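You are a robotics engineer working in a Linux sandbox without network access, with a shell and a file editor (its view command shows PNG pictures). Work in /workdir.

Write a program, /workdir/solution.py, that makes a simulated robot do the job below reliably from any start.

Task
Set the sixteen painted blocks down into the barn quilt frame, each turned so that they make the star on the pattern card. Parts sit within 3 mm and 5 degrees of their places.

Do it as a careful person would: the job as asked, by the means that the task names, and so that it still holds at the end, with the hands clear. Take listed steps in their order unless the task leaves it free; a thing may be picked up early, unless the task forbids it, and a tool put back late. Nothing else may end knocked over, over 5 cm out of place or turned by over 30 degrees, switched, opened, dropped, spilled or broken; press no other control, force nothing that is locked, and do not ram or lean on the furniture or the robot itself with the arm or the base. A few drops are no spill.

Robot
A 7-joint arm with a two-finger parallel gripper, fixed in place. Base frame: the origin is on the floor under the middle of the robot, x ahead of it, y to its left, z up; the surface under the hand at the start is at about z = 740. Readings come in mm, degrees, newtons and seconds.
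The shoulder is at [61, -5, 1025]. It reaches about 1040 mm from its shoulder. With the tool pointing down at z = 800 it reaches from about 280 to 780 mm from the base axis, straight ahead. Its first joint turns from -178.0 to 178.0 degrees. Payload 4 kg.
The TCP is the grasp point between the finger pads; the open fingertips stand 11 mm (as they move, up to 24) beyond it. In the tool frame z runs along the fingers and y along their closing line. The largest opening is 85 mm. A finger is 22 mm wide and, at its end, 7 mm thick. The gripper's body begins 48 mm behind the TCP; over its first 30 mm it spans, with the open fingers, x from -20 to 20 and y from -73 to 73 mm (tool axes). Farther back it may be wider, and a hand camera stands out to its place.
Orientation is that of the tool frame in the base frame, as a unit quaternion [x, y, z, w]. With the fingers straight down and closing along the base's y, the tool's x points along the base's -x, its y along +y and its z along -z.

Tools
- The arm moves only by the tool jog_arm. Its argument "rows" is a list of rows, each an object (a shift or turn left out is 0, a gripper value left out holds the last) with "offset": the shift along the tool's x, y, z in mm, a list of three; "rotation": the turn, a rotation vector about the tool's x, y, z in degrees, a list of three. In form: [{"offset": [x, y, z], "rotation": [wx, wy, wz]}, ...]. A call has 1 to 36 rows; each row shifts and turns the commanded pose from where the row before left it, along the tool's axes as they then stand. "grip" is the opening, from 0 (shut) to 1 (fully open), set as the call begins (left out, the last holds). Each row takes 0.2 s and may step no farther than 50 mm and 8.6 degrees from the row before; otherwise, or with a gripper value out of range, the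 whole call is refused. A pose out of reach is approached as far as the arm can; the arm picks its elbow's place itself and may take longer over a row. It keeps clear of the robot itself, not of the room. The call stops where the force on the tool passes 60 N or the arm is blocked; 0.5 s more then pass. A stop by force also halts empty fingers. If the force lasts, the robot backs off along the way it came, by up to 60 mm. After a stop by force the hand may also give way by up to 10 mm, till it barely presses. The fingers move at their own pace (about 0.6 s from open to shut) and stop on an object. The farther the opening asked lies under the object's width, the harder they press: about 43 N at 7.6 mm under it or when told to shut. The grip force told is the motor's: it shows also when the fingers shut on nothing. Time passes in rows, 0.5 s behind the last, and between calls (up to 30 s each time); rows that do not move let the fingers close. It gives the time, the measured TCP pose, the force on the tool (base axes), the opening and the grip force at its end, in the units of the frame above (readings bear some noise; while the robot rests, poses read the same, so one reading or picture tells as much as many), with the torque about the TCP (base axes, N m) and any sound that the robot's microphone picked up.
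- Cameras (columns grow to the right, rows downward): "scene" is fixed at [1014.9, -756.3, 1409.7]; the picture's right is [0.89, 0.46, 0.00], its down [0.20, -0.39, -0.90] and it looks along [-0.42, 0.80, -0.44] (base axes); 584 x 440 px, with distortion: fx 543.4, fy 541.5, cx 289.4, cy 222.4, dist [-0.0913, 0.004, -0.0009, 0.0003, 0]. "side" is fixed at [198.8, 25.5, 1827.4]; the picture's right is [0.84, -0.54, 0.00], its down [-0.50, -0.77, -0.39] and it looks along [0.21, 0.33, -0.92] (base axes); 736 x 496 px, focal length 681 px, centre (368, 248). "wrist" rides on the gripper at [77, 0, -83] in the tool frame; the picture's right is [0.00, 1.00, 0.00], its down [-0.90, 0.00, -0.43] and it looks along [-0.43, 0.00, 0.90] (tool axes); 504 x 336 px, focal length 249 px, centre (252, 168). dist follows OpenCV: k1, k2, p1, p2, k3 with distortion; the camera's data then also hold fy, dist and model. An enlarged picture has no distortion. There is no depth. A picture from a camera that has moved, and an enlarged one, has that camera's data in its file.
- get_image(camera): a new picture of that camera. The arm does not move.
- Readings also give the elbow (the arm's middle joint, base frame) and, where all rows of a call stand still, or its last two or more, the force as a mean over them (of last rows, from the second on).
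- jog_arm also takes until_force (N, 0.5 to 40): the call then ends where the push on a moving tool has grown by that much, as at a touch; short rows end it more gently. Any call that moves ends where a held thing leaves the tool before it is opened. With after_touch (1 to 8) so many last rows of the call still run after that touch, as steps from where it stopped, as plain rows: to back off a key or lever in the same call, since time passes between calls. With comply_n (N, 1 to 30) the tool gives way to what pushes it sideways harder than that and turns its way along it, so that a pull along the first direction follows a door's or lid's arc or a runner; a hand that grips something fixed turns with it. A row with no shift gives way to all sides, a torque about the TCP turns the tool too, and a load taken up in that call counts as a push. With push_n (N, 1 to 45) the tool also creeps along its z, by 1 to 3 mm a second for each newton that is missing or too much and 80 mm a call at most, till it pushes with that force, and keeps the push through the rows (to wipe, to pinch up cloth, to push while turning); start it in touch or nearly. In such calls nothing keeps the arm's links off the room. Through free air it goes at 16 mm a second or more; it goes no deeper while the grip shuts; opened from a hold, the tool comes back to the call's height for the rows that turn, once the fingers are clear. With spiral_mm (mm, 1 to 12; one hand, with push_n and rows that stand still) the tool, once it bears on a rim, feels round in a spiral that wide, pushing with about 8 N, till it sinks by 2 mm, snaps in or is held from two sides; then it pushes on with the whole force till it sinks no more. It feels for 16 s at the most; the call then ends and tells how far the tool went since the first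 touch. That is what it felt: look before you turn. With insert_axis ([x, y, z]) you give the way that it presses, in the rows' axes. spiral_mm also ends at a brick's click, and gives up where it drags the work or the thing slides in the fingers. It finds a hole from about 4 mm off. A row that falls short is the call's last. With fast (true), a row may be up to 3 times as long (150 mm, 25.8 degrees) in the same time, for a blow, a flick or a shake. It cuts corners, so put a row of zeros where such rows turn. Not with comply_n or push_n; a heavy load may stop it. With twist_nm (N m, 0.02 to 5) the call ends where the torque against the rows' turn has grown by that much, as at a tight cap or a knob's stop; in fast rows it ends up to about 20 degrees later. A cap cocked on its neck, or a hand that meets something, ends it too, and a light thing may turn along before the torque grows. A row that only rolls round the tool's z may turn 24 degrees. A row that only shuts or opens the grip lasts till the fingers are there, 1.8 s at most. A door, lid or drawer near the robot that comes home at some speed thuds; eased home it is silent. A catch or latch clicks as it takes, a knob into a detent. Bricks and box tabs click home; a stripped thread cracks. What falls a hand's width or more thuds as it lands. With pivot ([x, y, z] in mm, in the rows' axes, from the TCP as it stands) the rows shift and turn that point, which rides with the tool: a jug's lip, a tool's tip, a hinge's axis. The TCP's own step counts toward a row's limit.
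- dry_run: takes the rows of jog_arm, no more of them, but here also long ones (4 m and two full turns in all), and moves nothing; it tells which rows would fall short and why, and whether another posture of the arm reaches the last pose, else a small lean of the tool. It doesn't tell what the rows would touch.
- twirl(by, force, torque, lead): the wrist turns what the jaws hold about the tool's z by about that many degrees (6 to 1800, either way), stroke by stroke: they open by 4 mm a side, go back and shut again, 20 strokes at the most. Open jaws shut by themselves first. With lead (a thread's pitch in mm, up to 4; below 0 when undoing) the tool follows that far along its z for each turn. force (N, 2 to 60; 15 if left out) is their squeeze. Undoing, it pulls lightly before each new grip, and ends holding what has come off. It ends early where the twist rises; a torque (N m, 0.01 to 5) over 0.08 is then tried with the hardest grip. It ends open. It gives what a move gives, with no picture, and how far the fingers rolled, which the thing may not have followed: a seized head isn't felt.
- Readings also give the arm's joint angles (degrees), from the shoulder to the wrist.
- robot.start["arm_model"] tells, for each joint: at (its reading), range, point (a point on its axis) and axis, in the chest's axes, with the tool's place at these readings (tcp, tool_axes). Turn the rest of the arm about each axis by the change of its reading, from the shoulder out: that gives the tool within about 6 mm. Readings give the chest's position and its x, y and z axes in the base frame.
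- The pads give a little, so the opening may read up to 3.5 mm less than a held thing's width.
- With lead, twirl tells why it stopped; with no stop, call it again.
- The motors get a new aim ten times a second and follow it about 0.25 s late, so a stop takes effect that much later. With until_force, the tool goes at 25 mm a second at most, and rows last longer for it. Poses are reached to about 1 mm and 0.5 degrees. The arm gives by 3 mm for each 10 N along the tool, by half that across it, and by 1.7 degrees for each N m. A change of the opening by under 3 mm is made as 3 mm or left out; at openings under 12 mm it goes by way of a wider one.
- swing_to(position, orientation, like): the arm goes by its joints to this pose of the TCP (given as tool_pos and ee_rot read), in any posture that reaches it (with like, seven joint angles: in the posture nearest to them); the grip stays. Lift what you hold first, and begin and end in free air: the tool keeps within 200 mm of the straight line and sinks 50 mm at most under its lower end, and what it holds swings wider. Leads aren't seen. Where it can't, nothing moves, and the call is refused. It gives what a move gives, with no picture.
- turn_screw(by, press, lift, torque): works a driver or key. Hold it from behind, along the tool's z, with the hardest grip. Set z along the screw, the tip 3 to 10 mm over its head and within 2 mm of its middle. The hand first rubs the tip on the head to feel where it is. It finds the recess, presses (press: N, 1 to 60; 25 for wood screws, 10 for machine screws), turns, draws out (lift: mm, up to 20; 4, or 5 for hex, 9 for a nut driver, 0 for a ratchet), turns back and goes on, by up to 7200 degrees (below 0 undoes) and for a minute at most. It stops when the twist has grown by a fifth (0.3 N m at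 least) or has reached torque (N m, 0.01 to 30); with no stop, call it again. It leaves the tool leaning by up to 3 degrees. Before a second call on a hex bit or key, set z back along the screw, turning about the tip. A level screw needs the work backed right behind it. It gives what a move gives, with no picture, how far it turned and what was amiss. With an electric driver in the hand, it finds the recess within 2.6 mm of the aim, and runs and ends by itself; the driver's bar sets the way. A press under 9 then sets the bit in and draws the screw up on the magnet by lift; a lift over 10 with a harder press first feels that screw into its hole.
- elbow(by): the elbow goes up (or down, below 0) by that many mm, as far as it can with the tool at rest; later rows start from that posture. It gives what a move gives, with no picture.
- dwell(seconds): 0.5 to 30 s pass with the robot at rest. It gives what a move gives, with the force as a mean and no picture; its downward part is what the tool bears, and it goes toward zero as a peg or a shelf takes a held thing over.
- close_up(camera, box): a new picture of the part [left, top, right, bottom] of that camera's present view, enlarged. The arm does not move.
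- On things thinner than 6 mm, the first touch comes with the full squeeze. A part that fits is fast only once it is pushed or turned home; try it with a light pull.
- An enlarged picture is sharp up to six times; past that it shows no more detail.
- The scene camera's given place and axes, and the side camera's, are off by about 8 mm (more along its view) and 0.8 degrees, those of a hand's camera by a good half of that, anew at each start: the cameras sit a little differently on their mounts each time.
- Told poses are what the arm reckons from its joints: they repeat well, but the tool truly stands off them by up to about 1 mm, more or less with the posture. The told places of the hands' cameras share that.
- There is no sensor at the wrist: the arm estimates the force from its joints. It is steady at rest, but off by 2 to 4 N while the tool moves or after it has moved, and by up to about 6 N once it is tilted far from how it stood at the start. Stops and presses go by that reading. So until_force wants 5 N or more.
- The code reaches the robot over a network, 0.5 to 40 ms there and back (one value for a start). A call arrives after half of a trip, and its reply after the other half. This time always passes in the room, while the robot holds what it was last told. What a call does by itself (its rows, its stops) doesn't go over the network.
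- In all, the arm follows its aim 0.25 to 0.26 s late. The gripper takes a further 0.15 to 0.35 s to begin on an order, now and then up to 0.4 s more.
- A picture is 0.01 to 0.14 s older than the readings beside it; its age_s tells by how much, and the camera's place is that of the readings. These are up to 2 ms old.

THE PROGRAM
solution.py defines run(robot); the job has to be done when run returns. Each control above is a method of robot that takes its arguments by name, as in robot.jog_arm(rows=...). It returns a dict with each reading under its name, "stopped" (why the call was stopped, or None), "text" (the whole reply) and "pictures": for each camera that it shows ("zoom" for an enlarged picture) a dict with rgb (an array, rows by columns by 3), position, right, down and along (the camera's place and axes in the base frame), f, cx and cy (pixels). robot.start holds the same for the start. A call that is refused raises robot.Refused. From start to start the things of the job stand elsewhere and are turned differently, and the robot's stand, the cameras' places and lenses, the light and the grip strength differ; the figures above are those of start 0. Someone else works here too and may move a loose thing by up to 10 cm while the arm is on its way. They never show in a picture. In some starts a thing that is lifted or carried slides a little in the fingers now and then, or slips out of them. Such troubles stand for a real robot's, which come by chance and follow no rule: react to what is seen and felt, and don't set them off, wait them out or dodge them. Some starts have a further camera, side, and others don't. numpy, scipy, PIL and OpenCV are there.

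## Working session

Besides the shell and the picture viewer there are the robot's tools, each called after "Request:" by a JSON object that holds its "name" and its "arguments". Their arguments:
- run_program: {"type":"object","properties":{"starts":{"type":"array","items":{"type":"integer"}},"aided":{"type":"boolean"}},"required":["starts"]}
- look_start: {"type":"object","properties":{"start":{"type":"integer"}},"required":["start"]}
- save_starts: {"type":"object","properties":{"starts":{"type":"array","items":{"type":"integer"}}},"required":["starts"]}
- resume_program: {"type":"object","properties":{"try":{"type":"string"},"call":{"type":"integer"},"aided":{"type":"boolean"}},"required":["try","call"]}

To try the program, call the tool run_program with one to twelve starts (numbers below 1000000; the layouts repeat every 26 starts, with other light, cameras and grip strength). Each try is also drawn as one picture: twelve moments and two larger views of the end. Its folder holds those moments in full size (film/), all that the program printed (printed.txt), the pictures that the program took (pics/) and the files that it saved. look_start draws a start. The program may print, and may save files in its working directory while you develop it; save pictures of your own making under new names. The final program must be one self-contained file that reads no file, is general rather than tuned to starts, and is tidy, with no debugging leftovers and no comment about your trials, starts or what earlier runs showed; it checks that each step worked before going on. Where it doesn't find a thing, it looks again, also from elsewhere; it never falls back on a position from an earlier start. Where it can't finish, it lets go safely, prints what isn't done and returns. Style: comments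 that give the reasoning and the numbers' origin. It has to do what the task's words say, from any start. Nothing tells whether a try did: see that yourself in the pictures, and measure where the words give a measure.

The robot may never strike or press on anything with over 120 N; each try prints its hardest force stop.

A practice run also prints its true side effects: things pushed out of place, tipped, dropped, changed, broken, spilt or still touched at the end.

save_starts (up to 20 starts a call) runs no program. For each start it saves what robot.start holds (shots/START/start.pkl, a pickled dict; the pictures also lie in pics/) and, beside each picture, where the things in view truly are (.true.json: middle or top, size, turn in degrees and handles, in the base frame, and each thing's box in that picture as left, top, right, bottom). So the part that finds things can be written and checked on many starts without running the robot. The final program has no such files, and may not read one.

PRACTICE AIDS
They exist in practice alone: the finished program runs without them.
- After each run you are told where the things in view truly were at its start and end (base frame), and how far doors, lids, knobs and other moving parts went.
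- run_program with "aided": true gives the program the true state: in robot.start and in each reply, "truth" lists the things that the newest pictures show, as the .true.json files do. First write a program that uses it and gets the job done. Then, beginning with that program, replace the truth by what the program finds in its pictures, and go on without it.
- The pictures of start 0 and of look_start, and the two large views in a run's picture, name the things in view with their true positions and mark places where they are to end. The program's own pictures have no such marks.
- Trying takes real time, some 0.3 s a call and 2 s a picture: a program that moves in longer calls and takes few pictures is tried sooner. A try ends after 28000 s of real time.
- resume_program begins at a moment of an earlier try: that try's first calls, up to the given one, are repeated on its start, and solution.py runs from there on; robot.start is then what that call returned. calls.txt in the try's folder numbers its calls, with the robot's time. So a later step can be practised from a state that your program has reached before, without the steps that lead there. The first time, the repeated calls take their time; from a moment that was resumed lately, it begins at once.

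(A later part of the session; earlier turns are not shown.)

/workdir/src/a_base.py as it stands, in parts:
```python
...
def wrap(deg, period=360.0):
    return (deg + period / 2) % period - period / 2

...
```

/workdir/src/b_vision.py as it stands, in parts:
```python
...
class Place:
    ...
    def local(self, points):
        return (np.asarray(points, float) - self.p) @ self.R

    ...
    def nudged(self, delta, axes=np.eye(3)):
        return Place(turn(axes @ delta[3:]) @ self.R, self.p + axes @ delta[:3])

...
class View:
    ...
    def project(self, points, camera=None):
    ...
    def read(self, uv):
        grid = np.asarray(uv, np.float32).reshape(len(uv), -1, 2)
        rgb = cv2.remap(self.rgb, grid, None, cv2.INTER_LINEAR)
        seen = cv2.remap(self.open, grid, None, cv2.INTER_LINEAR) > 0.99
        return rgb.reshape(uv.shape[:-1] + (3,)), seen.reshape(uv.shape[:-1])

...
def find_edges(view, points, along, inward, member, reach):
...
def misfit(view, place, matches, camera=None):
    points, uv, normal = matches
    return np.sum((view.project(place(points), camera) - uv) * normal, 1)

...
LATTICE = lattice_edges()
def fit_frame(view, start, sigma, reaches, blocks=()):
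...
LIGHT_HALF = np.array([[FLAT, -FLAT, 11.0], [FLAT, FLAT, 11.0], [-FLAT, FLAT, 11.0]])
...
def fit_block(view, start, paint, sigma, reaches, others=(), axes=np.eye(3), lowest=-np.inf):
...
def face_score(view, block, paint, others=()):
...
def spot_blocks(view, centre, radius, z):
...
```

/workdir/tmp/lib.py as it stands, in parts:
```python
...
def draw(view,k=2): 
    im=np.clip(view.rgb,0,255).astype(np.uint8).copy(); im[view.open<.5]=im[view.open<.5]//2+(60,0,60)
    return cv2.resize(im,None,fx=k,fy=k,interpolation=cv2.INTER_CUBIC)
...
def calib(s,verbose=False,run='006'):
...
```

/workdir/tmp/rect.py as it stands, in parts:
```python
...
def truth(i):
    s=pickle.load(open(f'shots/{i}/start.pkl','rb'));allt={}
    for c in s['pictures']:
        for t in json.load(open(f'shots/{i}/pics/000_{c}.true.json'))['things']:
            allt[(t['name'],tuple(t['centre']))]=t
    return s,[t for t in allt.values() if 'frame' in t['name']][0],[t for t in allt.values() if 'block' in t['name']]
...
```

View /workdir/tmp/a.png

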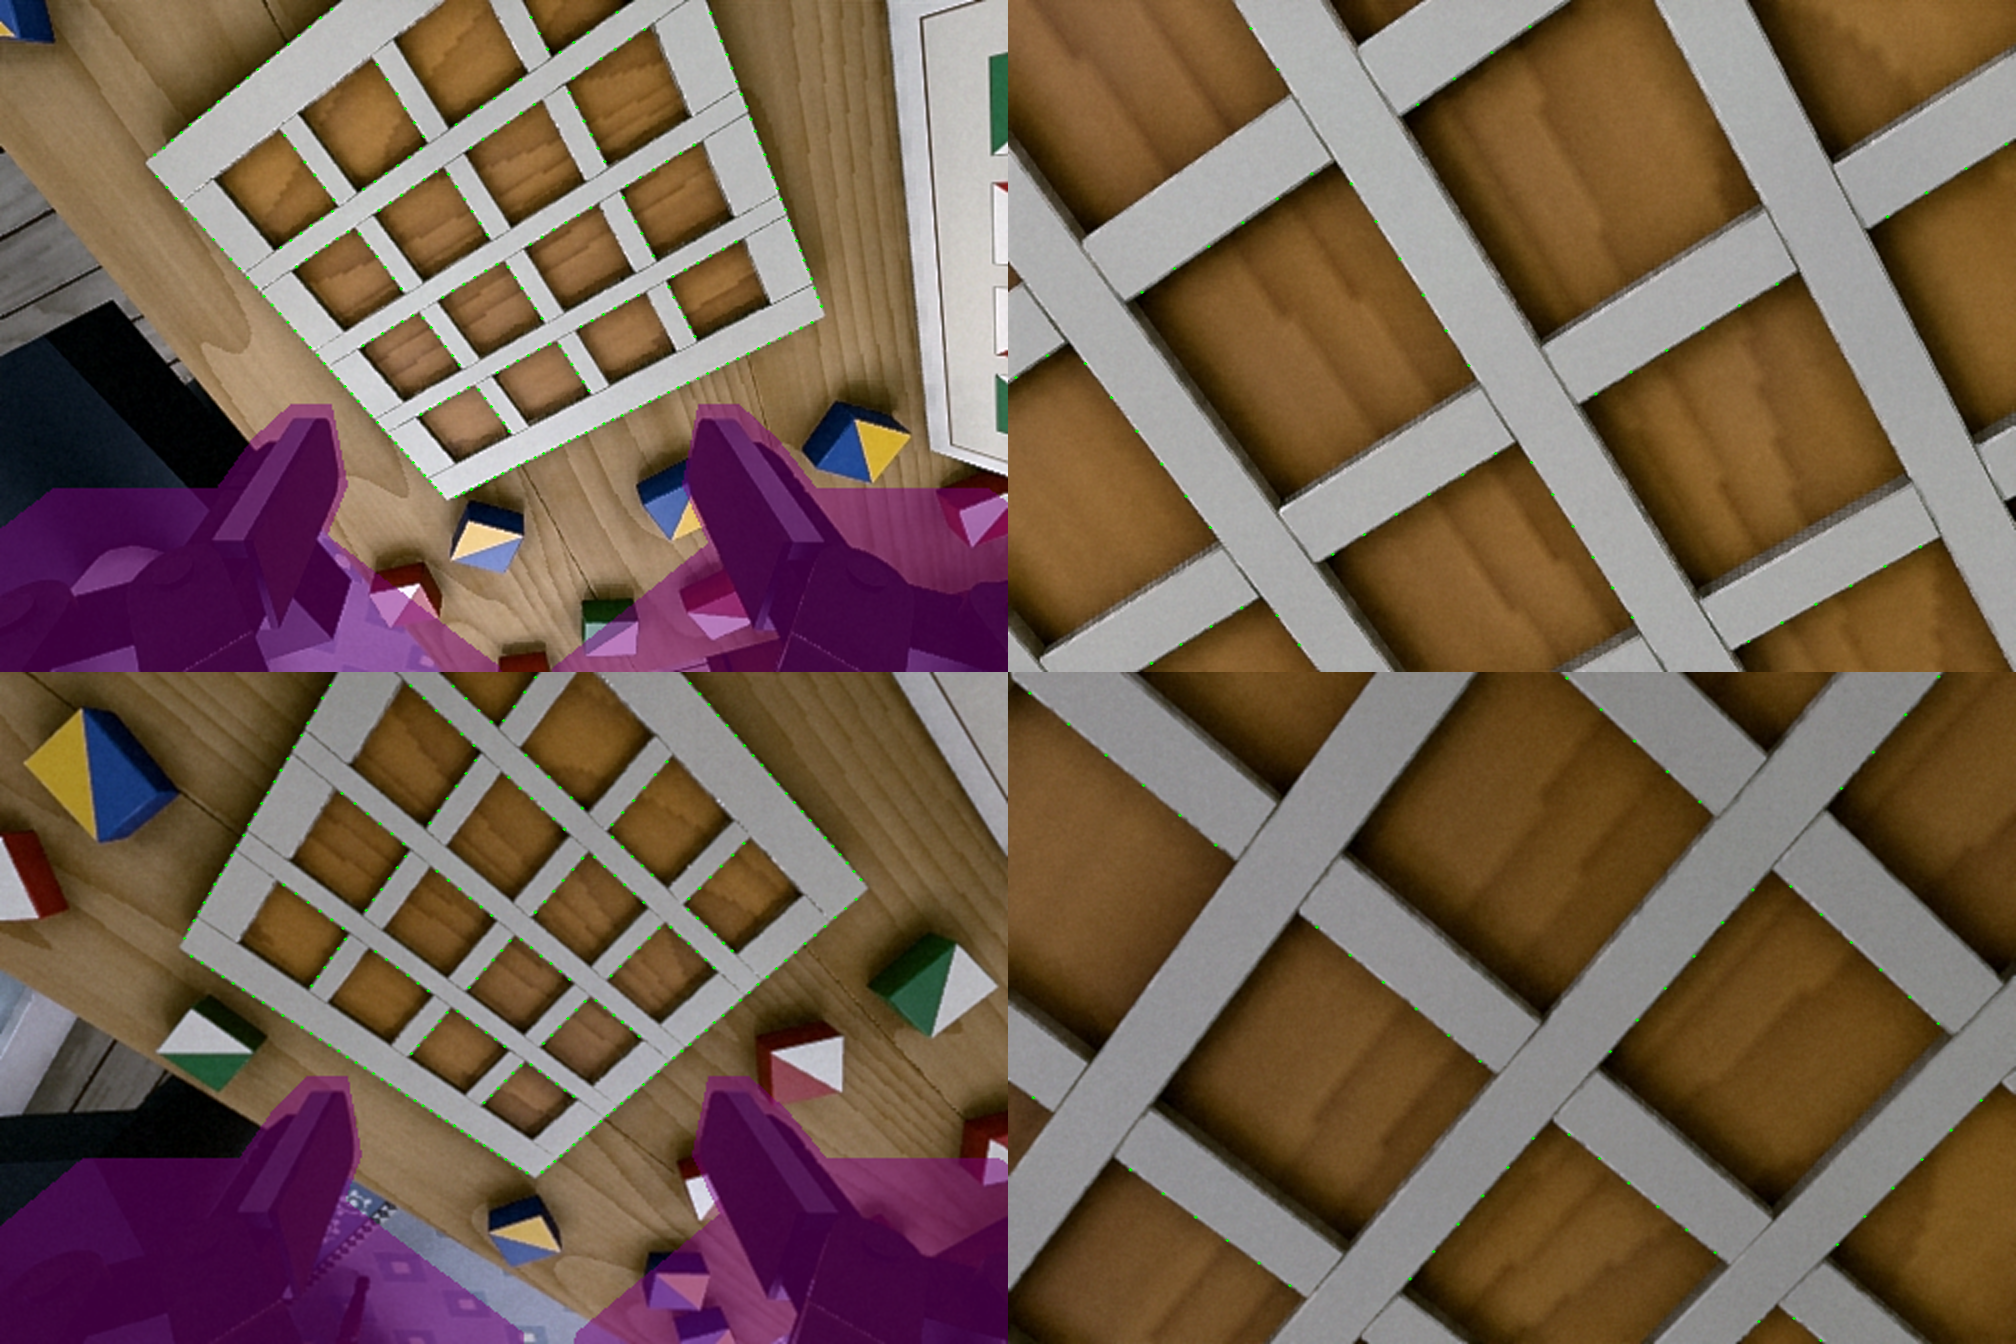

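```bash
cd /workdir && cat > tmp/t2.py <<'E'
import sys; sys.path.insert(0,'tmp')
exec(open('tmp/lib.py').read())
for s in (5,13,8,16):
    V,M,F,g=calib(s)
    S=[]
    for n,v in V.items():
        f,m=fit_frame(v,F,(3,3,1,.2,.2,1),(3,2)); 
        idx=[np.argmin(np.linalg.norm(LATTICE[0]-p,axis=1)) for p in m[0]]
        S.append((n,v,f,m,LATTICE[2][idx],np.abs(m[0]).max(1)>137))
    def res(d,S):
        out=[]
        for k,(n,v,f,m,inw,outer) in enumerate(S):
            P=m[0]+inw*np.where(outer,d[0],d[1])[:,None]
            out+= [misfit(v,f.nudged(d[2+6*k:8+6*k]),(P,m[1],m[2])), d[2+6*k:8+6*k]/(3,3,1,.1,.1,1)*.3]
        return np.concatenate(out)
    for SS in (S[:3],S[3:7]):
        r=least_squares(res,np.zeros(2+6*len(SS)),args=(SS,)); print(s,'outer in, pocket wider',r.x[:2],r.fun.std(),r.x[2:].reshape(-1,6).mean(0))
    # zoom: both sides of the bars
    v=V['z']; f=S[-1][2]
    P,A,I=LATTICE; vis=np.sum((f.local(v.camera.p)-P)*I,1)>0
    for name,keep,dz,mem in (('occl',vis,0,lambda c:np.clip((c[...,2]-60)/80,0,1)),('crease',~vis,0,lambda c:np.clip((c[...,2]-100)/50,0,1))):
        good,uv,nrm=find_edges(v,f(P[keep]),A[keep]@f.R.T,I[keep]@f.R.T,mem,4)
        e=misfit(v,f,(P[keep][good],uv[good],nrm[good])); sc=np.abs(misfit(v,f,(P[keep][good]+I[keep][good],uv[good],nrm[good]))-e)
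        print('  ',name,np.median(e/sc),good.sum())
E
python3 tmp/t2.py
cat > tmp/t3.py <<'E'
import sys; sys.path.insert(0,'tmp')
exec(open('tmp/lib.py').read())
ims=[]
for s in (5,13,8,16):
    V,M,F,g=calib(s); _,fr,bl=truth(s); C=np.array([b['centre'] for b in bl])
    for n in ('t0','t75','t-75'):
        v=V[n]; t=time.time(); sp=spot_blocks(v,F.p,600,762); t1=time.time()-t; im=draw(v,1); o=[]
        for paint,b in sp:
            b2,m=fit_block(v,b,paint,(6,6,.3,.1,.1,8),(3,2,1.5))
            sc=face_score(v,b2,paint)
            d=np.linalg.norm(C-b2.p,axis=1); k=d.argmin()
            o.append('%s %s n%d d%.1f a%.0f'%(paint[0],'--' if sc is None else '%.2f'%sc,0 if m is None else len(m[0]),d[k],wrap(b2.yaw-bl[k]['yaw']+(0),360)))
            cv2.polylines(im,[np.round(v.project(b2(LIGHT_HALF))*8).astype(np.int32)],True,(0,255,255) if sc and sc>.8 else (255,0,255),1,cv2.LINE_AA,3)
        print(s,n,round(t1,1),round(time.time()-t,1),' | '.join(o)); ims.append(im)
cv2.imwrite('tmp/a.png',np.vstack([np.hstack(ims[k:k+3]) for k in range(0,12,3)])[...,::-1])
E
python3 tmp/t3.py
```

```text
5 outer in, pocket wider [ 0.06 -0.46] 0.1126874583544516 [ 0.11  0.11 -0.57 -0.01  0.01 -0.01]
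5 outer in, pocket wider [ 0.06 -0.48] 0.10392905300524163 [ 0.02  0.   -0.2  -0.01  0.02  0.01]
   occl -0.035239533546159954 78
   crease -0.7787034251589992 71
13 outer in, pocket wider [-0.03 -0.55] 0.09821485345176131 [ 0.29  0.04 -0.83 -0.    0.01  0.02]
13 outer in, pocket wider [ 0.09 -0.45] 0.11557042360389697 [ 0.   -0.01 -0.05 -0.    0.    0.02]
   occl -0.013090054193934612 71
   crease -0.8507496226645856 74
8 outer in, pocket wider [-0.09 -0.61] 0.1147827956142599 [-0.14 -0.02 -0.89  0.02 -0.03 -0.01]
8 outer in, pocket wider [-0.03 -0.55] 0.11102978064499676 [ 0.   -0.04 -0.41  0.03 -0.   -0.02]
   occl -0.05567424165731799 81
   crease -0.6182760788597006 69
16 outer in, pocket wider [-0.15 -0.69] 0.10230427490270873 [ 0.03  0.04 -1.21  0.01 -0.04 -0.01]
16 outer in, pocket wider [-0.06 -0.58] 0.11581051701546029 [-0.03 -0.   -0.5   0.   -0.02 -0.  ]
   occl -0.03269624042579771 97
   crease -0.8002788108549419 51
5 t0 1.5 2.9 r 1.00 n43 d110.2 a-31 | r 1.00 n27 d179.3 a-107 | r 1.00 n37 d122.4 a-59 | r 1.00 n39 d308.3 a80 | r 1.00 n37 d304.9 a-59 | r 1.00 n55 d254.7 a-141 | r 1.00 n30 d337.9 a-30 | g 1.00 n41 d223.7 a130 | r 1.00 n28 d345.4 a-31 | r 1.00 n53 d166.2 a33 | g 0.94 n27 d101.2 a-152 | g 1.00 n35 d408.9 a-92 | g 1.00 n22 d416.3 a-92 | r 1.00 n35 d103.5 a-145 | r 1.00 n24 d293.0 a-77 | r 1.00 n23 d277.6 a-77 | r 1.00 n32 d316.2 a-77 | r 1.00 n34 d109.8 a63 | r 0.86 n38 d206.3 a102 | r 1.00 n32 d225.6 a36 | r 1.00 n39 d269.4 a-144 | r 1.00 n36 d235.0 a-4 | b 0.08 n36 d240.2 a109 | b 0.00 n40 d248.4 a35 | g 1.00 n36 d441.3 a176 | r 1.00 n120 d1.4 a180 | r 1.00 n26 d311.4 a-144 | g 1.00 n33 d445.4 a176 | b 0.08 n32 d179.0 a36 | r 1.00 n25 d359.0 a115 | r 1.00 n26 d363.7 a115 | r 1.00 n34 d391.3 a115 | b 0.08 n30 d244.2 a-5 | r 1.00 n39 d351.9 a176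 | b 0.22 n35 d185.3 a70 | g 1.00 n89 d1.4 a180 | r 0.72 n27 d135.3 a176 | r 0.78 n35 d195.0 a-104 | r 0.81 n41 d231.7 a78 | g 0.81 n30 d86.0 a71 | g 0.94 n34 d242.5 a-96 | g 1.00 n94 d1.2 a180 | g 0.94 n35 d222.1 a-4 | b 0.81 n41 d220.5 a-103 | r 0.92 n40 d311.8 a77 | g 1.00 n106 d1.3 a-180 | b 1.00 n27 d215.7 a-104 | r 0.92 n40 d311.6 a77 | b 1.00 n35 d164.5 a155 | b 1.00 n33 d211.3 a-104 | g 0.81 n28 d75.0 a-16 | b 1.00 n33 d265.7 a-24 | b 1.00 n37 d204.4 a-144 | r 0.78 n43 d133.8 a102 | b 0.00 n40 d298.0 a115 | b 0.00 n42 d150.6 a-77 | r 1.00 n71 d0.7 a-180 | r 0.81 n40 d22.4 a-45 | r 0.36 n30 d46.8 a93 | g 0.00 n36 d24.8 a44 | g 0.00 n33 d33.6 a-45 | g 0.00 n39 d26.2 a45 | r 0.58 n15 d14.6 a-180 | g 0.00 n34 d36.8 a-45 | r 0.00 n20 d22.8 a44 | r 0.00 n23 d24.6 a-45 | g 0.00 n31 d33.6 a-44 | r 0.00 n16 d45.4 a-154 | g 0.00 n39 d24.4 a45 | r 0.00 n22 d30.4 a46 | r 0.00 n22 d30.7 a7 | r 0.00 n34 d27.0 a46 | b 0.00 n18 d202.3 a-2 | b 0.00 n22 d243.6 a-1 | b 0.00 n22 d177.8 a-0 | b 0.00 n22 d99.9 a-90 | b 0.00 n20 d135.8 a-90 | b 0.00 n22 d106.4 a-90 | b 0.00 n22 d112.5 a-90
5 t75 1.4 1.9 r 1.00 n91 d1.8 a-180 | r 1.00 n90 d1.8 a-179 | r 1.00 n92 d1.1 a-180 | g 1.00 n89 d1.8 a179 | r 1.00 n101 d1.2 a-179 | g 1.00 n104 d1.6 a-180 | g 1.00 n93 d1.2 a180 | b 1.00 n91 d1.5 a-180 | b 0.00 n0 d167.9 a-109 | r 0.00 n38 d24.5 a-45 | b 0.00 n0 d217.8 a-144 | b 0.00 n0 d160.4 a-154 | b 0.00 n0 d238.0 a-99 | b 0.00 n0 d196.1 a-154 | b 0.00 n0 d275.5 a-109 | b 0.00 n0 d290.5 a-109 | b 0.00 n24 d209.8 a76 | g 0.00 n31 d34.1 a-45 | g 0.00 n34 d24.5 a43 | r 0.42 n39 d24.7 a45 | b 0.00 n22 d98.3 a120 | g 0.00 n31 d37.2 a-45 | b 0.00 n22 d267.4 a76 | r 0.00 n34 d34.0 a-46 | g 0.00 n38 d26.2 a45 | r 0.00 n26 d37.0 a-45 | b 0.00 n15 d86.3 a-59 | g 0.00 n40 d24.1 a45 | g 0.00 n36 d34.0 a-45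 | r 0.00 n43 d23.6 a46 | b 0.92 n34 d35.4 a-43 | r 0.00 n25 d30.3 a6 | r 0.00 n18 d37.3 a-134 | r 0.00 n36 d27.2 a47 | b 0.00 n22 d105.5 a-92 | b 0.00 n19 d145.7 a-92 | g 0.00 n23 d37.3 a-135 | b 0.00 n22 d200.7 a-0 | b 0.00 n22 d173.4 a-90 | b 0.00 n21 d178.7 a-1 | b 0.00 n22 d177.3 a-4 | b 0.00 n20 d245.0 a-2 | b 0.00 n21 d254.4 a-91
5 t-75 1.4 3.1 r 1.00 n31 d178.8 a-108 | r 1.00 n103 d1.4 a-180 | r 1.00 n44 d107.6 a-32 | r 1.00 n51 d165.1 a32 | r 1.00 n32 d328.1 a79 | r 1.00 n95 d2.3 a-180 | r 1.00 n22 d320.7 a-59 | r 1.00 n39 d303.6 a79 | r 1.00 n84 d2.4 a180 | r 1.00 n31 d333.9 a-31 | r 1.00 n40 d121.3 a-59 | r 1.00 n32 d371.3 a-30 | g 1.00 n41 d222.5 a129 | r 1.00 n55 d252.3 a-143 | g 1.00 n22 d410.7 a-93 | g 1.00 n22 d406.9 a-93 | g 1.00 n33 d402.6 a-93 | g 0.86 n31 d99.6 a68 | r 1.00 n23 d284.1 a-78 | r 1.00 n32 d310.1 a-78 | r 1.00 n33 d110.0 a62 | r 1.00 n36 d102.0 a-145 | r 1.00 n36 d222.8 a35 | r 0.86 n38 d202.6 a101 | r 1.00 n26 d351.6 a114 | r 1.00 n39 d264.9 a-145 | g 1.00 n33 d436.3 a122 | r 1.00 n30 d300.5 a-145 | r 1.00 n26 d360.6 a114 | r 1.00 n106 d1.3 a-180 | r 1.00 n33 d383.9 a114 | r 1.00 n36 d233.6 a-5 | b 0.08 n39 d168.6 a36 | b 0.08 n38 d235.5 a108 | g 1.00 n34 d435.0 a122 | b 0.00 n41 d244.5 a33 | r 1.00 n38 d347.1 a175 | b 0.08 n33 d241.6 a-5 | r 0.75 n35 d193.7 a-106 | b 0.25 n39 d183.3 a70 | b 0.00 n33 d24.5 a44 | r 0.69 n38 d129.9 a169 | r 0.81 n37 d228.0 a76 | b 1.00 n88 d1.5 a180 | b 1.00 n94 d1.6 a-180 | g 0.94 n36 d241.9 a-97 | g 0.81 n32 d84.8 a66 | g 0.94 n35 d221.6 a-4 | b 0.81 n40 d216.0 a-106 | b 1.00 n49 d204.7 a-146 | r 0.92 n39 d308.6 a76 | b 1.00 n37 d162.5 a154 | b 1.00 n33 d208.1 a-103 | b 1.00 n36 d249.5 a-25 | b 1.00 n87 d1.3 a180 | b 0.00 n40 d293.6 a114 | r 0.78 n46 d131.4 a101 | g 0.00 n92 d97.4 a-123 | b 0.00 n43 d148.2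 a-78 | b 0.00 n29 d96.6 a-123 | b 0.83 n24 d54.9 a51 | b 0.94 n29 d91.5 a-121 | b 0.94 n25 d69.4 a-121 | b 0.97 n27 d67.5 a-122 | b 0.69 n24 d61.6 a-37 | b 0.00 n29 d63.1 a-122 | r 0.78 n40 d22.7 a-45 | r 0.00 n20 d29.7 a-45 | r 0.00 n35 d23.9 a45 | b 0.72 n20 d23.3 a45 | b 0.89 n36 d25.7 a43 | b 0.00 n18 d28.1 a-45 | r 0.00 n18 d30.1 a24 | b 0.83 n38 d25.8 a44 | r 0.39 n30 d46.5 a92 | b 0.00 n28 d177.2 a-122 | g 0.00 n15 d112.9 a-117 | r 0.00 n17 d27.1 a-45 | r 0.00 n19 d26.2 a45 | r 0.00 n21 d46.9 a-169 | r 0.00 n22 d42.8 a172
13 t0 1.5 2.8 r 1.00 n28 d190.5 a-125 | r 1.00 n43 d121.4 a-49 | r 1.00 n38 d321.0 a62 | r 1.00 n37 d273.9 a-93 | r 1.00 n32 d351.7 a-48 | r 1.00 n56 d207.4 a-176 | r 1.00 n40 d110.4 a-94 | r 1.00 n51 d116.4 a-2 | g 1.00 n42 d155.1 a95 | g 0.92 n28 d109.4 a50 | g 1.00 n35 d394.9 a13 | r 1.00 n23 d296.8 a-94 | r 1.00 n111 d0.8 a-180 | r 0.92 n38 d217.6 a84 | r 1.00 n34 d112.2 a-164 | r 1.00 n31 d118.3 a28 | r 1.00 n37 d282.5 a-163 | b 0.00 n39 d261.2 a16 | r 1.00 n24 d326.8 a-163 | b 0.08 n32 d190.4 a17 | b 0.08 n32 d231.4 a-41 | r 1.00 n38 d328.2 a140 | b 0.08 n37 d252.6 a91 | r 1.00 n36 d179.0 a-40 | r 1.00 n25 d373.7 a98 | r 1.00 n36 d328.3 a140 | r 0.72 n27 d135.6 a140 | r 1.00 n32 d235.5 a15 | b 0.19 n38 d170.2 a36 | r 0.75 n33 d142.3 a-139 | g 1.00 n36 d425.3 a-131 | g 1.00 n104 d0.7 a-179 | r 0.83 n42 d188.4 a44 | r 1.00 n97 d0.3 a180 | g 0.81 n27 d91.1 a-88 | g 1.00 n92 d1.1 a-179 | b 0.78 n41 d232.8 a-121 | g 0.94 n33 d167.5 a-131 | g 0.94 n35 d145.7 a-40 | g 0.81 n26 d107.2 a-174 | b 1.00 n33 d223.8 a-122 | r 0.92 n39 d290.5 a43 | r 0.92 n39 d290.7 a43 | r 1.00 n95 d0.6 a-180 | b 1.00 n36 d174.4 a137 | b 1.00 n32 d268.8 a81 | b 1.00 n38 d281.9 a82 | b 1.00 n37 d172.9 a-180 | r 1.00 n103 d1.0 a180 | r 0.83 n43 d144.2 a84 | b 0.00 n41 d283.4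 a-139 | r 0.72 n37 d23.2 a-45 | b 0.00 n40 d161.8 a-94 | r 0.50 n35 d24.8 a45 | r 0.00 n13 d22.0 a49 | r 0.42 n33 d35.6 a57 | g 0.00 n31 d29.3 a-43 | r 0.00 n23 d46.1 a-179 | r 0.00 n23 d31.3 a31 | r 0.00 n20 d22.6 a45 | g 0.00 n33 d28.7 a46 | g 0.00 n15 d36.6 a-44 | r 0.00 n31 d29.8 a-45 | r 0.00 n34 d32.8 a45 | g 0.00 n16 d34.8 a-42 | b 0.00 n18 d75.8 a153 | g 0.00 n21 d45.6 a-178 | r 0.00 n18 d35.8 a-45 | r 0.00 n23 d45.5 a173 | r 0.00 n36 d42.2 a-153 | b 0.00 n21 d226.3 a-83 | r 0.00 n25 d30.0 a-40 | b 0.00 n18 d173.6 a25 | b 0.00 n20 d111.7 a24 | b 0.00 n19 d99.3 a24 | b 0.00 n18 d95.6 a25
13 t75 1.5 2.1 r 1.00 n100 d1.3 a-180 | r 1.00 n98 d0.6 a180 | g 1.00 n102 d0.7 a-179 | g 1.00 n94 d1.3 a-179 | r 1.00 n105 d1.1 a180 | r 1.00 n94 d0.9 a-179 | b 1.00 n91 d0.7 a-180 | r 0.92 n30 d27.3 a-29 | r 0.50 n39 d24.3 a45 | g 0.44 n39 d24.3 a45 | b 0.00 n0 d205.1 a57 | b 0.00 n0 d155.5 a67 | b 0.00 n0 d186.5 a-123 | r 0.42 n39 d36.0 a58 | b 0.00 n27 d271.3 a149 | b 0.00 n0 d333.1 a67 | b 0.00 n22 d88.6 a151 | b 0.92 n32 d28.8 a45 | b 0.97 n37 d28.1 a-46 | g 0.00 n28 d24.1 a-43 | g 0.00 n34 d34.4 a-45 | b 0.00 n25 d328.7 a-118 | r 0.00 n20 d24.0 a47 | r 0.00 n30 d30.1 a-44 | r 0.00 n33 d32.4 a45 | g 0.00 n13 d44.3 a-107 | r 0.00 n42 d41.4 a-153 | r 0.00 n20 d34.9 a-45 | r 0.00 n29 d45.2 a180 | b 0.00 n15 d51.1 a105 | r 0.00 n19 d32.2 a134 | r 0.00 n18 d44.5 a126 | r 0.00 n25 d30.3 a-43 | r 0.00 n29 d36.8 a135 | b 0.00 n19 d103.4 a112 | b 0.00 n22 d233.3 a-84 | b 0.00 n22 d98.8 a23 | b 0.00 n22 d93.6 a24 | b 0.00 n22 d109.5 a23 | b 0.00 n21 d97.3 a24 | b 0.00 n22 d210.9 a-83 | b 0.00 n19 d182.8 a-84 | b 0.00 n22 d153.3 a23
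13 t-75 1.5 3.1 r 1.00 n82 d1.2 a-179 | r 1.00 n31 d189.2 a-125 | r 1.00 n45 d121.6 a-48 | r 1.00 n89 d0.8 a180 | r 1.00 n38 d319.6 a62 | r 1.00 n41 d109.8 a-93 | r 1.00 n51 d116.3 a-2 | r 1.00 n28 d349.9 a-47 | r 1.00 n59 d207.3 a-176 | g 1.00 n43 d155.5 a95 | r 1.00 n28 d274.7 a-94 | g 1.00 n111 d86.1 a-92 | g 0.89 n30 d107.1 a50 | b 0.97 n83 d1.0 a-179 | r 1.00 n102 d1.3 a180 | g 1.00 n80 d1.4 a180 | g 1.00 n34 d394.3 a14 | r 1.00 n39 d112.4 a-164 | r 1.00 n23 d300.3 a-94 | r 1.00 n33 d117.5 a29 | r 1.00 n39 d233.8 a16 | r 0.89 n38 d216.4 a84 | r 1.00 n106 d0.9 a180 | r 1.00 n38 d281.7 a-163 | b 0.00 n40 d260.3 a16 | b 0.08 n34 d181.3 a17 | b 0.81 n107 d1.6 a-179 | r 1.00 n36 d179.2 a-40 | r 1.00 n30 d320.4 a-164 | b 0.08 n37 d230.3 a-41 | b 0.08 n36 d251.5 a92 | b 0.19 n39 d170.0 a37 | r 0.72 n28 d135.2 a140 | r 1.00 n36 d327.2 a140 | r 1.00 n25 d378.9 a99 | r 1.00 n26 d371.6 a99 | r 0.83 n40 d188.7 a44 | r 0.75 n32 d142.2 a-138 | g 0.81 n30 d91.8 a-88 | b 1.00 n115 d0.9 a-180 | g 1.00 n34 d424.3 a-130 | g 0.94 n33 d167.5 a-130 | g 0.81 n26 d106.1 a-174 | g 0.94 n35 d146.2 a-40 | b 0.81 n42 d231.9 a-121 | b 1.00 n34 d223.6 a-122 | b 1.00 n36 d223.3 a-123 | r 0.92 n39 d289.5 a43 | b 1.00 n37 d174.5 a138 | b 1.00 n48 d183.8 a-179 | b 1.00 n36 d254.6 a81 | b 1.00 n39 d280.1 a83 | r 0.83 n45 d144.2 a85 | b 0.00 n41 d281.2 a-139 | r 0.72 n40 d22.9 a-45 | b 0.00 n41 d161.8 a-94 | b 0.72 n38 d22.1 a-45 | b 0.64 n30 d43.0 a-93 | b 0.00 n20 d28.4 a46 | b 1.00 n28 d89.5 a-85 | b 1.00 n27 d79.5 a-93 | b 1.00 n31 d94.5 a-85 | b 0.94 n25 d55.1 a-93 | b 0.00 n18 d25.7 a-44 | b 0.00 n33 d46.8 a-93 | r 0.56 n35 d23.4 a45 | b 0.83 n19 d26.4 a44 | b 0.83 n19 d25.2 a-45 | b 0.00 n30 d24.4 a46 | g 0.00 n16 d110.2 a45 | r 0.00 n30 d28.0 a-61 | b 0.53 n36 d22.8 a-45 | b 0.56 n23 d43.6 a88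 | r 0.00 n20 d22.9 a50 | b 0.50 n16 d37.2 a64 | g 0.00 n28 d31.4 a-37 | r 0.00 n25 d32.0 a-38 | r 0.00 n23 d45.9 a-177 | r 0.00 n25 d30.9 a32 | r 0.00 n35 d27.3 a46 | b 0.50 n29 d37.7 a-133 | b 0.53 n31 d37.9 a136
8 t0 1.6 2.9 r 1.00 n33 d360.4 a-151 | r 1.00 n47 d288.5 a-77 | g 0.97 n31 d214.3 a-155 | r 0.94 n54 d282.4 a-84 | r 1.00 n39 d266.5 a31 | g 1.00 n89 d87.6 a128 | g 1.00 n41 d245.9 a-173 | r 1.00 n37 d231.0 a-69 | r 1.00 n34 d315.3 a30 | r 1.00 n33 d315.1 a30 | r 1.00 n22 d311.6 a30 | r 0.94 n30 d256.5 a-14 | r 1.00 n38 d405.9 a-14 | r 1.00 n102 d1.0 a179 | r 0.89 n28 d218.9 a63 | g 1.00 n104 d1.2 a180 | r 1.00 n32 d470.0 a165 | b 0.00 n40 d444.9 a-15 | r 1.00 n74 d0.6 a-180 | r 1.00 n25 d428.1 a82 | r 0.92 n37 d389.1 a60 | r 1.00 n22 d284.8 a-106 | b 0.08 n37 d417.5 a-113 | b 0.03 n35 d376.7 a84 | b 0.03 n37 d331.6 a166 | r 1.00 n37 d263.1 a53 | r 1.00 n41 d345.0 a-99 | r 0.83 n41 d298.7 a140 | b 0.17 n42 d312.4 a69 | g 1.00 n104 d0.8 a-180 | r 0.83 n27 d256.7 a165 | g 0.89 n29 d195.9 a57 | g 0.89 n30 d186.5 a-13 | g 0.97 n35 d222.0 a-36 | r 0.92 n42 d349.2 a172 | g 0.94 n35 d236.0 a52 | b 0.78 n36 d414.1 a-147 | b 1.00 n36 d294.8 a-72 | b 1.00 n37 d393.4 a-154 | b 1.00 n38 d388.2 a-154 | b 1.00 n37 d323.9 a-147 | b 0.00 n37 d364.5 a-9 | r 0.69 n32 d24.4 a45 | r 0.83 n45 d294.7 a-120 | r 0.75 n33 d298.1 a166 | r 1.00 n103 d0.4 a179 | r 0.72 n40 d23.1 a-44 | r 0.42 n34 d24.2 a-45 | r 0.90 n34 d2.5 a-169 | g 0.00 n35 d59.4 a-7 | r 0.00 n33 d26.2 a-46 | g 0.00 n27 d31.5 a41 | g 0.00 n27 d32.0 a45 | g 0.00 n37 d27.0 a-46 | r 0.00 n24 d36.6 a-45 | r 0.00 n21 d24.4 a40 | r 0.00 n21 d43.8 a137 | r 0.00 n16 d28.8 a-45 | r 0.00 n18 d46.0 a180 | g 0.00 n22 d38.8 a135 | r 0.00 n19 d47.7 a45 | b 0.00 n20 d161.7 a175 | b 0.00 n22 d152.9 a100 | b 0.00 n20 d148.1 a175 | b 0.00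 n22 d144.9 a176 | b 0.00 n22 d153.2 a174 | b 0.00 n22 d146.6 a175
8 t75 1.5 2.3 r 0.97 n54 d279.0 a-83 | r 1.00 n99 d2.0 a-180 | r 1.00 n35 d310.0 a31 | g 1.00 n39 d244.7 a-173 | r 1.00 n39 d266.5 a31 | r 1.00 n36 d259.7 a53 | r 0.75 n34 d291.1 a-40 | r 1.00 n102 d1.2 a-180 | g 1.00 n102 d1.8 a-180 | r 1.00 n104 d1.7 a-179 | r 0.83 n39 d296.4 a142 | g 0.94 n36 d220.6 a-35 | b 0.03 n23 d355.6 a84 | g 1.00 n104 d1.4 a-179 | g 0.94 n35 d235.0 a52 | b 1.00 n49 d331.3 a-147 | b 1.00 n89 d1.4 a-179 | r 0.83 n24 d293.2 a167 | b 0.00 n40 d299.9 a-12 | r 1.00 n102 d1.0 a-180 | r 0.61 n38 d23.1 a45 | r 0.50 n38 d21.9 a45 | b 0.00 n15 d217.6 a180 | r 0.00 n18 d28.6 a43 | r 0.75 n40 d22.7 a-43 | b 0.00 n0 d210.8 a38 | b 0.00 n13 d242.1 a-0 | b 0.00 n20 d256.4 a-0 | b 0.97 n35 d28.8 a-46 | b 0.00 n22 d144.1 a-91 | r 0.00 n30 d32.8 a46 | b 0.94 n42 d26.2 a46 | g 0.00 n27 d32.1 a43 | g 0.00 n28 d32.2 a44 | g 0.00 n36 d27.8 a-45 | r 0.00 n21 d45.4 a179 | r 0.00 n18 d23.5 a48 | r 0.00 n21 d25.1 a42 | r 0.00 n9 d23.6 a-52 | r 0.00 n26 d36.6 a-44 | g 0.00 n22 d38.9 a135 | r 0.00 n26 d31.8 a-135 | b 0.00 n6 d219.5 a169 | r 0.00 n20 d47.3 a41 | b 0.00 n20 d130.8 a-143 | b 0.00 n22 d152.5 a175
8 t-75 1.5 2.8 r 1.00 n99 d0.0 a-179 | r 1.00 n32 d356.7 a-151 | r 1.00 n90 d1.7 a-180 | r 1.00 n47 d286.9 a-76 | g 0.97 n30 d213.8 a-156 | r 1.00 n103 d1.4 a179 | r 1.00 n39 d265.8 a30 | r 1.00 n51 d280.3 a-83 | r 1.00 n36 d230.9 a-68 | r 1.00 n51 d280.3 a-83 | g 1.00 n90 d87.8 a127 | g 1.00 n41 d245.1 a-173 | r 1.00 n36 d312.9 a31 | b 0.86 n92 d0.6 a-180 | r 0.97 n31 d254.9 a-14 | r 1.00 n105 d1.8 a-179 | r 0.94 n28 d218.8 a62 | r 1.00 n36 d464.8 a167 | r 1.00 n37 d401.1 a-15 | b 0.00 n37 d440.7 a-14 | r 1.00 n22 d466.1 a-119 | r 1.00 n24 d489.3 a-119 | b 0.03 n34 d373.9 a83 | r 0.92 n34 d383.0 a60 |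 b 0.03 n38 d328.9 a167 | r 1.00 n37 d261.5 a53 | b 0.08 n35 d414.5 a-113 | r 1.00 n23 d282.2 a-106 | b 0.17 n37 d310.1 a69 | r 0.83 n37 d296.6 a140 | r 0.83 n28 d252.2 a167 | b 1.00 n103 d0.7 a-180 | g 0.92 n29 d196.4 a58 | b 1.00 n97 d0.8 a180 | g 0.89 n31 d185.7 a-18 | b 1.00 n36 d292.7 a-72 | r 0.92 n37 d346.1 a172 | b 1.00 n37 d391.7 a-154 | b 0.75 n39 d409.9 a-147 | b 1.00 n47 d328.7 a-147 | b 1.00 n33 d390.6 a34 | b 1.00 n34 d389.8 a33 | g 0.94 n34 d235.3 a52 | r 0.83 n45 d292.4 a-120 | r 0.72 n40 d25.1 a44 | b 0.00 n35 d362.3 a-10 | r 0.75 n32 d297.1 a166 | b 1.00 n31 d57.2 a-113 | b 1.00 n26 d91.4 a-175 | b 1.00 n33 d70.5 a-111 | b 1.00 n30 d97.1 a159 | b 0.94 n32 d50.5 a158 | b 0.64 n22 d72.2 a-110 | r 0.00 n8 d26.6 a-59 | b 0.00 n39 d23.7 a46 | r 0.11 n12 d20.3 a47 | b 1.00 n26 d60.7 a159 | r 0.00 n5 d20.6 a-53 | r 0.00 n37 d23.6 a45 | r 0.00 n11 d17.5 a49 | b 0.47 n30 d33.0 a45 | b 0.00 n24 d202.8 a-102 | b 0.00 n27 d127.1 a-111 | b 0.00 n35 d27.4 a45 | b 0.00 n26 d123.4 a-125 | r 0.00 n37 d26.3 a-45 | r 0.00 n26 d45.0 a137 | r 0.00 n25 d42.6 a-135
16 t0 1.5 2.8 r 1.00 n37 d290.4 a-54 | r 1.00 n33 d350.2 a-54 | r 1.00 n34 d348.7 a-54 | r 1.00 n51 d260.7 a22 | r 1.00 n38 d238.9 a-151 | g 1.00 n30 d197.9 a119 | g 1.00 n41 d261.0 a113 | r 1.00 n36 d509.8 a95 | r 1.00 n34 d347.6 a-75 | r 1.00 n31 d492.8 a133 | r 1.00 n57 d295.6 a-157 | r 1.00 n58 d295.5 a-157 | g 1.00 n33 d431.6 a37 | r 1.00 n97 d0.3 a-180 | r 0.81 n26 d219.6 a-20 | r 1.00 n29 d231.2 a-100 | r 1.00 n26 d462.8 a-20 | r 1.00 n35 d450.4 a-98 | r 0.92 n37 d370.6 a159 | b 0.08 n43 d401.7 a165 | g 1.00 n32 d440.3 a-144 | r 1.00 n40 d395.1 a101 | g 1.00 n22 d422.1 a-107 | b 0.00 n41 d421.3 a81 | b 0.03 n40 d312.9 a80 | b 0.17 n41 d315.7 a-13 | r 1.00 n30 d477.0 a-27 | r 0.75 n33 d307.6 a-114 | b 0.03 n39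 d379.8 a-101 | r 1.00 n37 d277.3 a-23 | r 1.00 n25 d471.5 a-114 | r 0.83 n27 d251.9 a81 | r 1.00 n41 d387.7 a156 | r 0.83 n45 d312.2 a68 | g 0.89 n33 d176.6 a-25 | g 1.00 n92 d0.7 a-180 | r 1.00 n101 d1.1 a180 | g 0.86 n33 d174.2 a-103 | g 0.94 n36 d237.2 a-109 | g 1.00 n17 d431.6 a-6 | g 0.92 n34 d247.3 a-26 | b 1.00 n43 d303.1 a-154 | b 1.00 n37 d410.9 a100 | b 1.00 n57 d338.2 a125 | r 0.92 n43 d381.8 a67 | b 0.86 n42 d392.2 a-50 | b 1.00 n30 d384.9 a-51 | b 1.00 n35 d371.4 a-50 | g 1.00 n92 d0.3 a179 | b 1.00 n37 d395.2 a27 | r 0.83 n43 d270.7 a158 | b 1.00 n102 d1.3 a-180 | b 0.00 n28 d377.5 a-114 | r 0.83 n27 d311.2 a80 | r 0.75 n34 d23.0 a45 | b 0.58 n34 d22.8 a-45 | r 0.00 n15 d25.1 a45 | r 0.00 n17 d23.6 a-45 | g 0.00 n16 d71.5 a153 | g 0.00 n35 d26.2 a-45 | g 0.00 n24 d37.6 a46 | b 0.00 n17 d26.7 a-44 | b 0.89 n18 d23.9 a45 | g 0.00 n8 d27.6 a-60 | g 0.00 n13 d37.7 a-48 | r 0.00 n27 d39.9 a-133 | b 0.00 n19 d164.2 a62 | b 0.00 n24 d185.5 a61 | r 0.00 n23 d84.2 a128 | b 0.36 n22 d43.7 a179 | r 0.00 n14 d34.2 a136
16 t75 1.4 2.4 r 1.00 n37 d289.8 a-54 | g 1.00 n39 d261.7 a112 | r 1.00 n54 d296.4 a-158 | r 1.00 n35 d347.1 a-75 | r 1.00 n103 d1.3 a180 | r 1.00 n33 d244.0 a-149 | r 1.00 n100 d1.6 a180 | g 1.00 n91 d0.9 a180 | b 0.17 n40 d315.8 a-13 | b 0.03 n32 d317.7 a81 | r 1.00 n36 d278.2 a-24 | r 1.00 n22 d301.4 a-117 | b 0.03 n33 d377.6 a-99 | r 0.83 n39 d313.0 a67 | r 1.00 n38 d387.4 a155 | r 1.00 n112 d2.0 a-179 | r 1.00 n105 d1.8 a-179 | g 1.00 n92 d2.0 a180 | g 0.94 n36 d237.9 a-109 | g 1.00 n97 d0.6 a-179 | g 1.00 n22 d416.7 a-108 | b 1.00 n42 d302.3 a-154 | g 0.89 n33 d248.1 a-25 | b 1.00 n35 d394.6 a26 | b 1.00 n56 d337.0 a126 | b 1.00 n32 d413.0 a100 | r 0.92 n37 d381.8 a67 | r 0.83 n20 d257.2 a81 | r 0.75 n36 d316.6 a155 | g 0.58 n19 d408.4 a38 | b 0.00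 n33 d390.5 a-115 | b 0.08 n23 d369.3 a165 | g 0.58 n38 d24.0 a46 | r 0.72 n33 d23.7 a-44 | b -- n23 d356.6 a-64 | b 0.00 n15 d190.0 a-125 | b 0.00 n0 d229.6 a-27 | b 0.00 n12 d158.0 a-26 | b 0.00 n0 d213.1 a153 | b 0.00 n0 d280.8 a-27 | r 0.00 n20 d21.8 a49 | r 0.00 n28 d29.2 a44 | g 0.28 n23 d303.3 a89 | g 0.00 n30 d33.0 a45 | g 0.00 n38 d24.3 a-47 | r 0.00 n35 d26.0 a44 | r 0.00 n22 d29.2 a-46 | r 0.00 n30 d32.3 a-46 | g 0.00 n27 d37.3 a46 | g 0.00 n37 d24.2 a-44 | r 0.00 n25 d44.8 a92 | b 0.00 n0 d130.6 a-107 | b 0.00 n19 d119.9 a-117 | r 0.00 n37 d23.2 a-44 | g 0.00 n13 d26.1 a-43 | r 0.00 n25 d34.0 a44 | b 0.00 n6 d192.3 a-6 | g 0.00 n12 d37.9 a-42 | g 0.00 n24 d45.8 a-89 | b 0.00 n21 d75.3 a80 | b 0.00 n11 d161.1 a51 | b 0.00 n9 d181.4 a63
16 t-75 1.4 2.8 r 1.00 n32 d351.4 a-54 | r 1.00 n104 d1.6 a-180 | r 1.00 n45 d261.7 a21 | r 1.00 n30 d349.0 a-54 | r 1.00 n39 d290.5 a-54 | g 1.00 n31 d199.1 a120 | r 0.89 n36 d239.8 a-155 | r 1.00 n90 d0.7 a180 | g 1.00 n29 d442.5 a-150 | r 1.00 n50 d297.3 a-158 | r 1.00 n99 d1.1 a-180 | g 1.00 n93 d87.1 a-74 | r 0.81 n27 d220.1 a-20 | r 0.94 n30 d230.8 a-99 | r 0.92 n34 d375.1 a158 | b 0.08 n35 d404.6 a165 | r 1.00 n31 d393.0 a103 | b 0.00 n40 d423.2 a82 | b 0.17 n37 d317.3 a-13 | b 0.03 n36 d314.7 a82 | r 0.83 n28 d259.5 a81 | b 0.03 n35 d379.8 a-99 | g 1.00 n31 d260.7 a112 | r 1.00 n22 d301.9 a-117 | r 1.00 n35 d278.0 a-24 | g 0.89 n32 d177.2 a-25 | r 0.83 n38 d314.1 a67 | g 0.89 n31 d175.1 a-101 | b 1.00 n89 d0.9 a-179 | g 0.92 n22 d430.6 a-6 | r 1.00 n99 d1.5 a180 | b 1.00 n34 d372.9 a-50 | b 1.00 n28 d386.5 a-50 | b 0.78 n39 d394.6 a-50 | b 1.00 n36 d286.0 a-155 | b 1.00 n51 d338.5 a128 | b 1.00 n41 d305.3 a-154 | b 1.00 n33 d413.6 a100 | b 1.00 n38 d396.2 a26 | b 1.00 n37 d336.7 a129 | b 1.00 n84 d0.7 a-180 | b 1.00 n101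 d1.6 a180 | r 0.83 n42 d272.1 a157 | r 0.75 n31 d316.3 a155 | r -- n17 d444.5 a-99 | r 0.65 n7 d342.1 a-44 | b 0.97 n30 d116.4 a18 | b 0.00 n24 d248.2 a-164 | b 0.00 n31 d111.5 a10 | r 0.00 n27 d24.1 a-45 | b 1.00 n25 d78.9 a-133 | b 1.00 n29 d69.0 a-132 | b 1.00 n28 d67.0 a100 | b 0.00 n23 d214.5 a-162 | r 0.78 n35 d22.4 a44 | r 0.00 n26 d23.2 a44 | b 0.00 n20 d261.9 a29 | b 0.61 n15 d132.7 a34 | b 0.92 n37 d24.4 a44 | b 0.00 n25 d212.7 a29 | b 0.94 n19 d24.4 a44 | r 0.00 n16 d24.7 a46 | b 0.00 n30 d183.3 a19 | b 0.00 n15 d267.7 a-28 | r 0.00 n19 d25.4 a-46 | b 0.00 n21 d174.4 a-161 | b 0.00 n22 d23.4 a49 | r 0.00 n19 d43.4 a160 | r 0.00 n22 d42.2 a-116 | b 0.00 n19 d87.4 a162 | b 0.00 n26 d73.5 a-169
```

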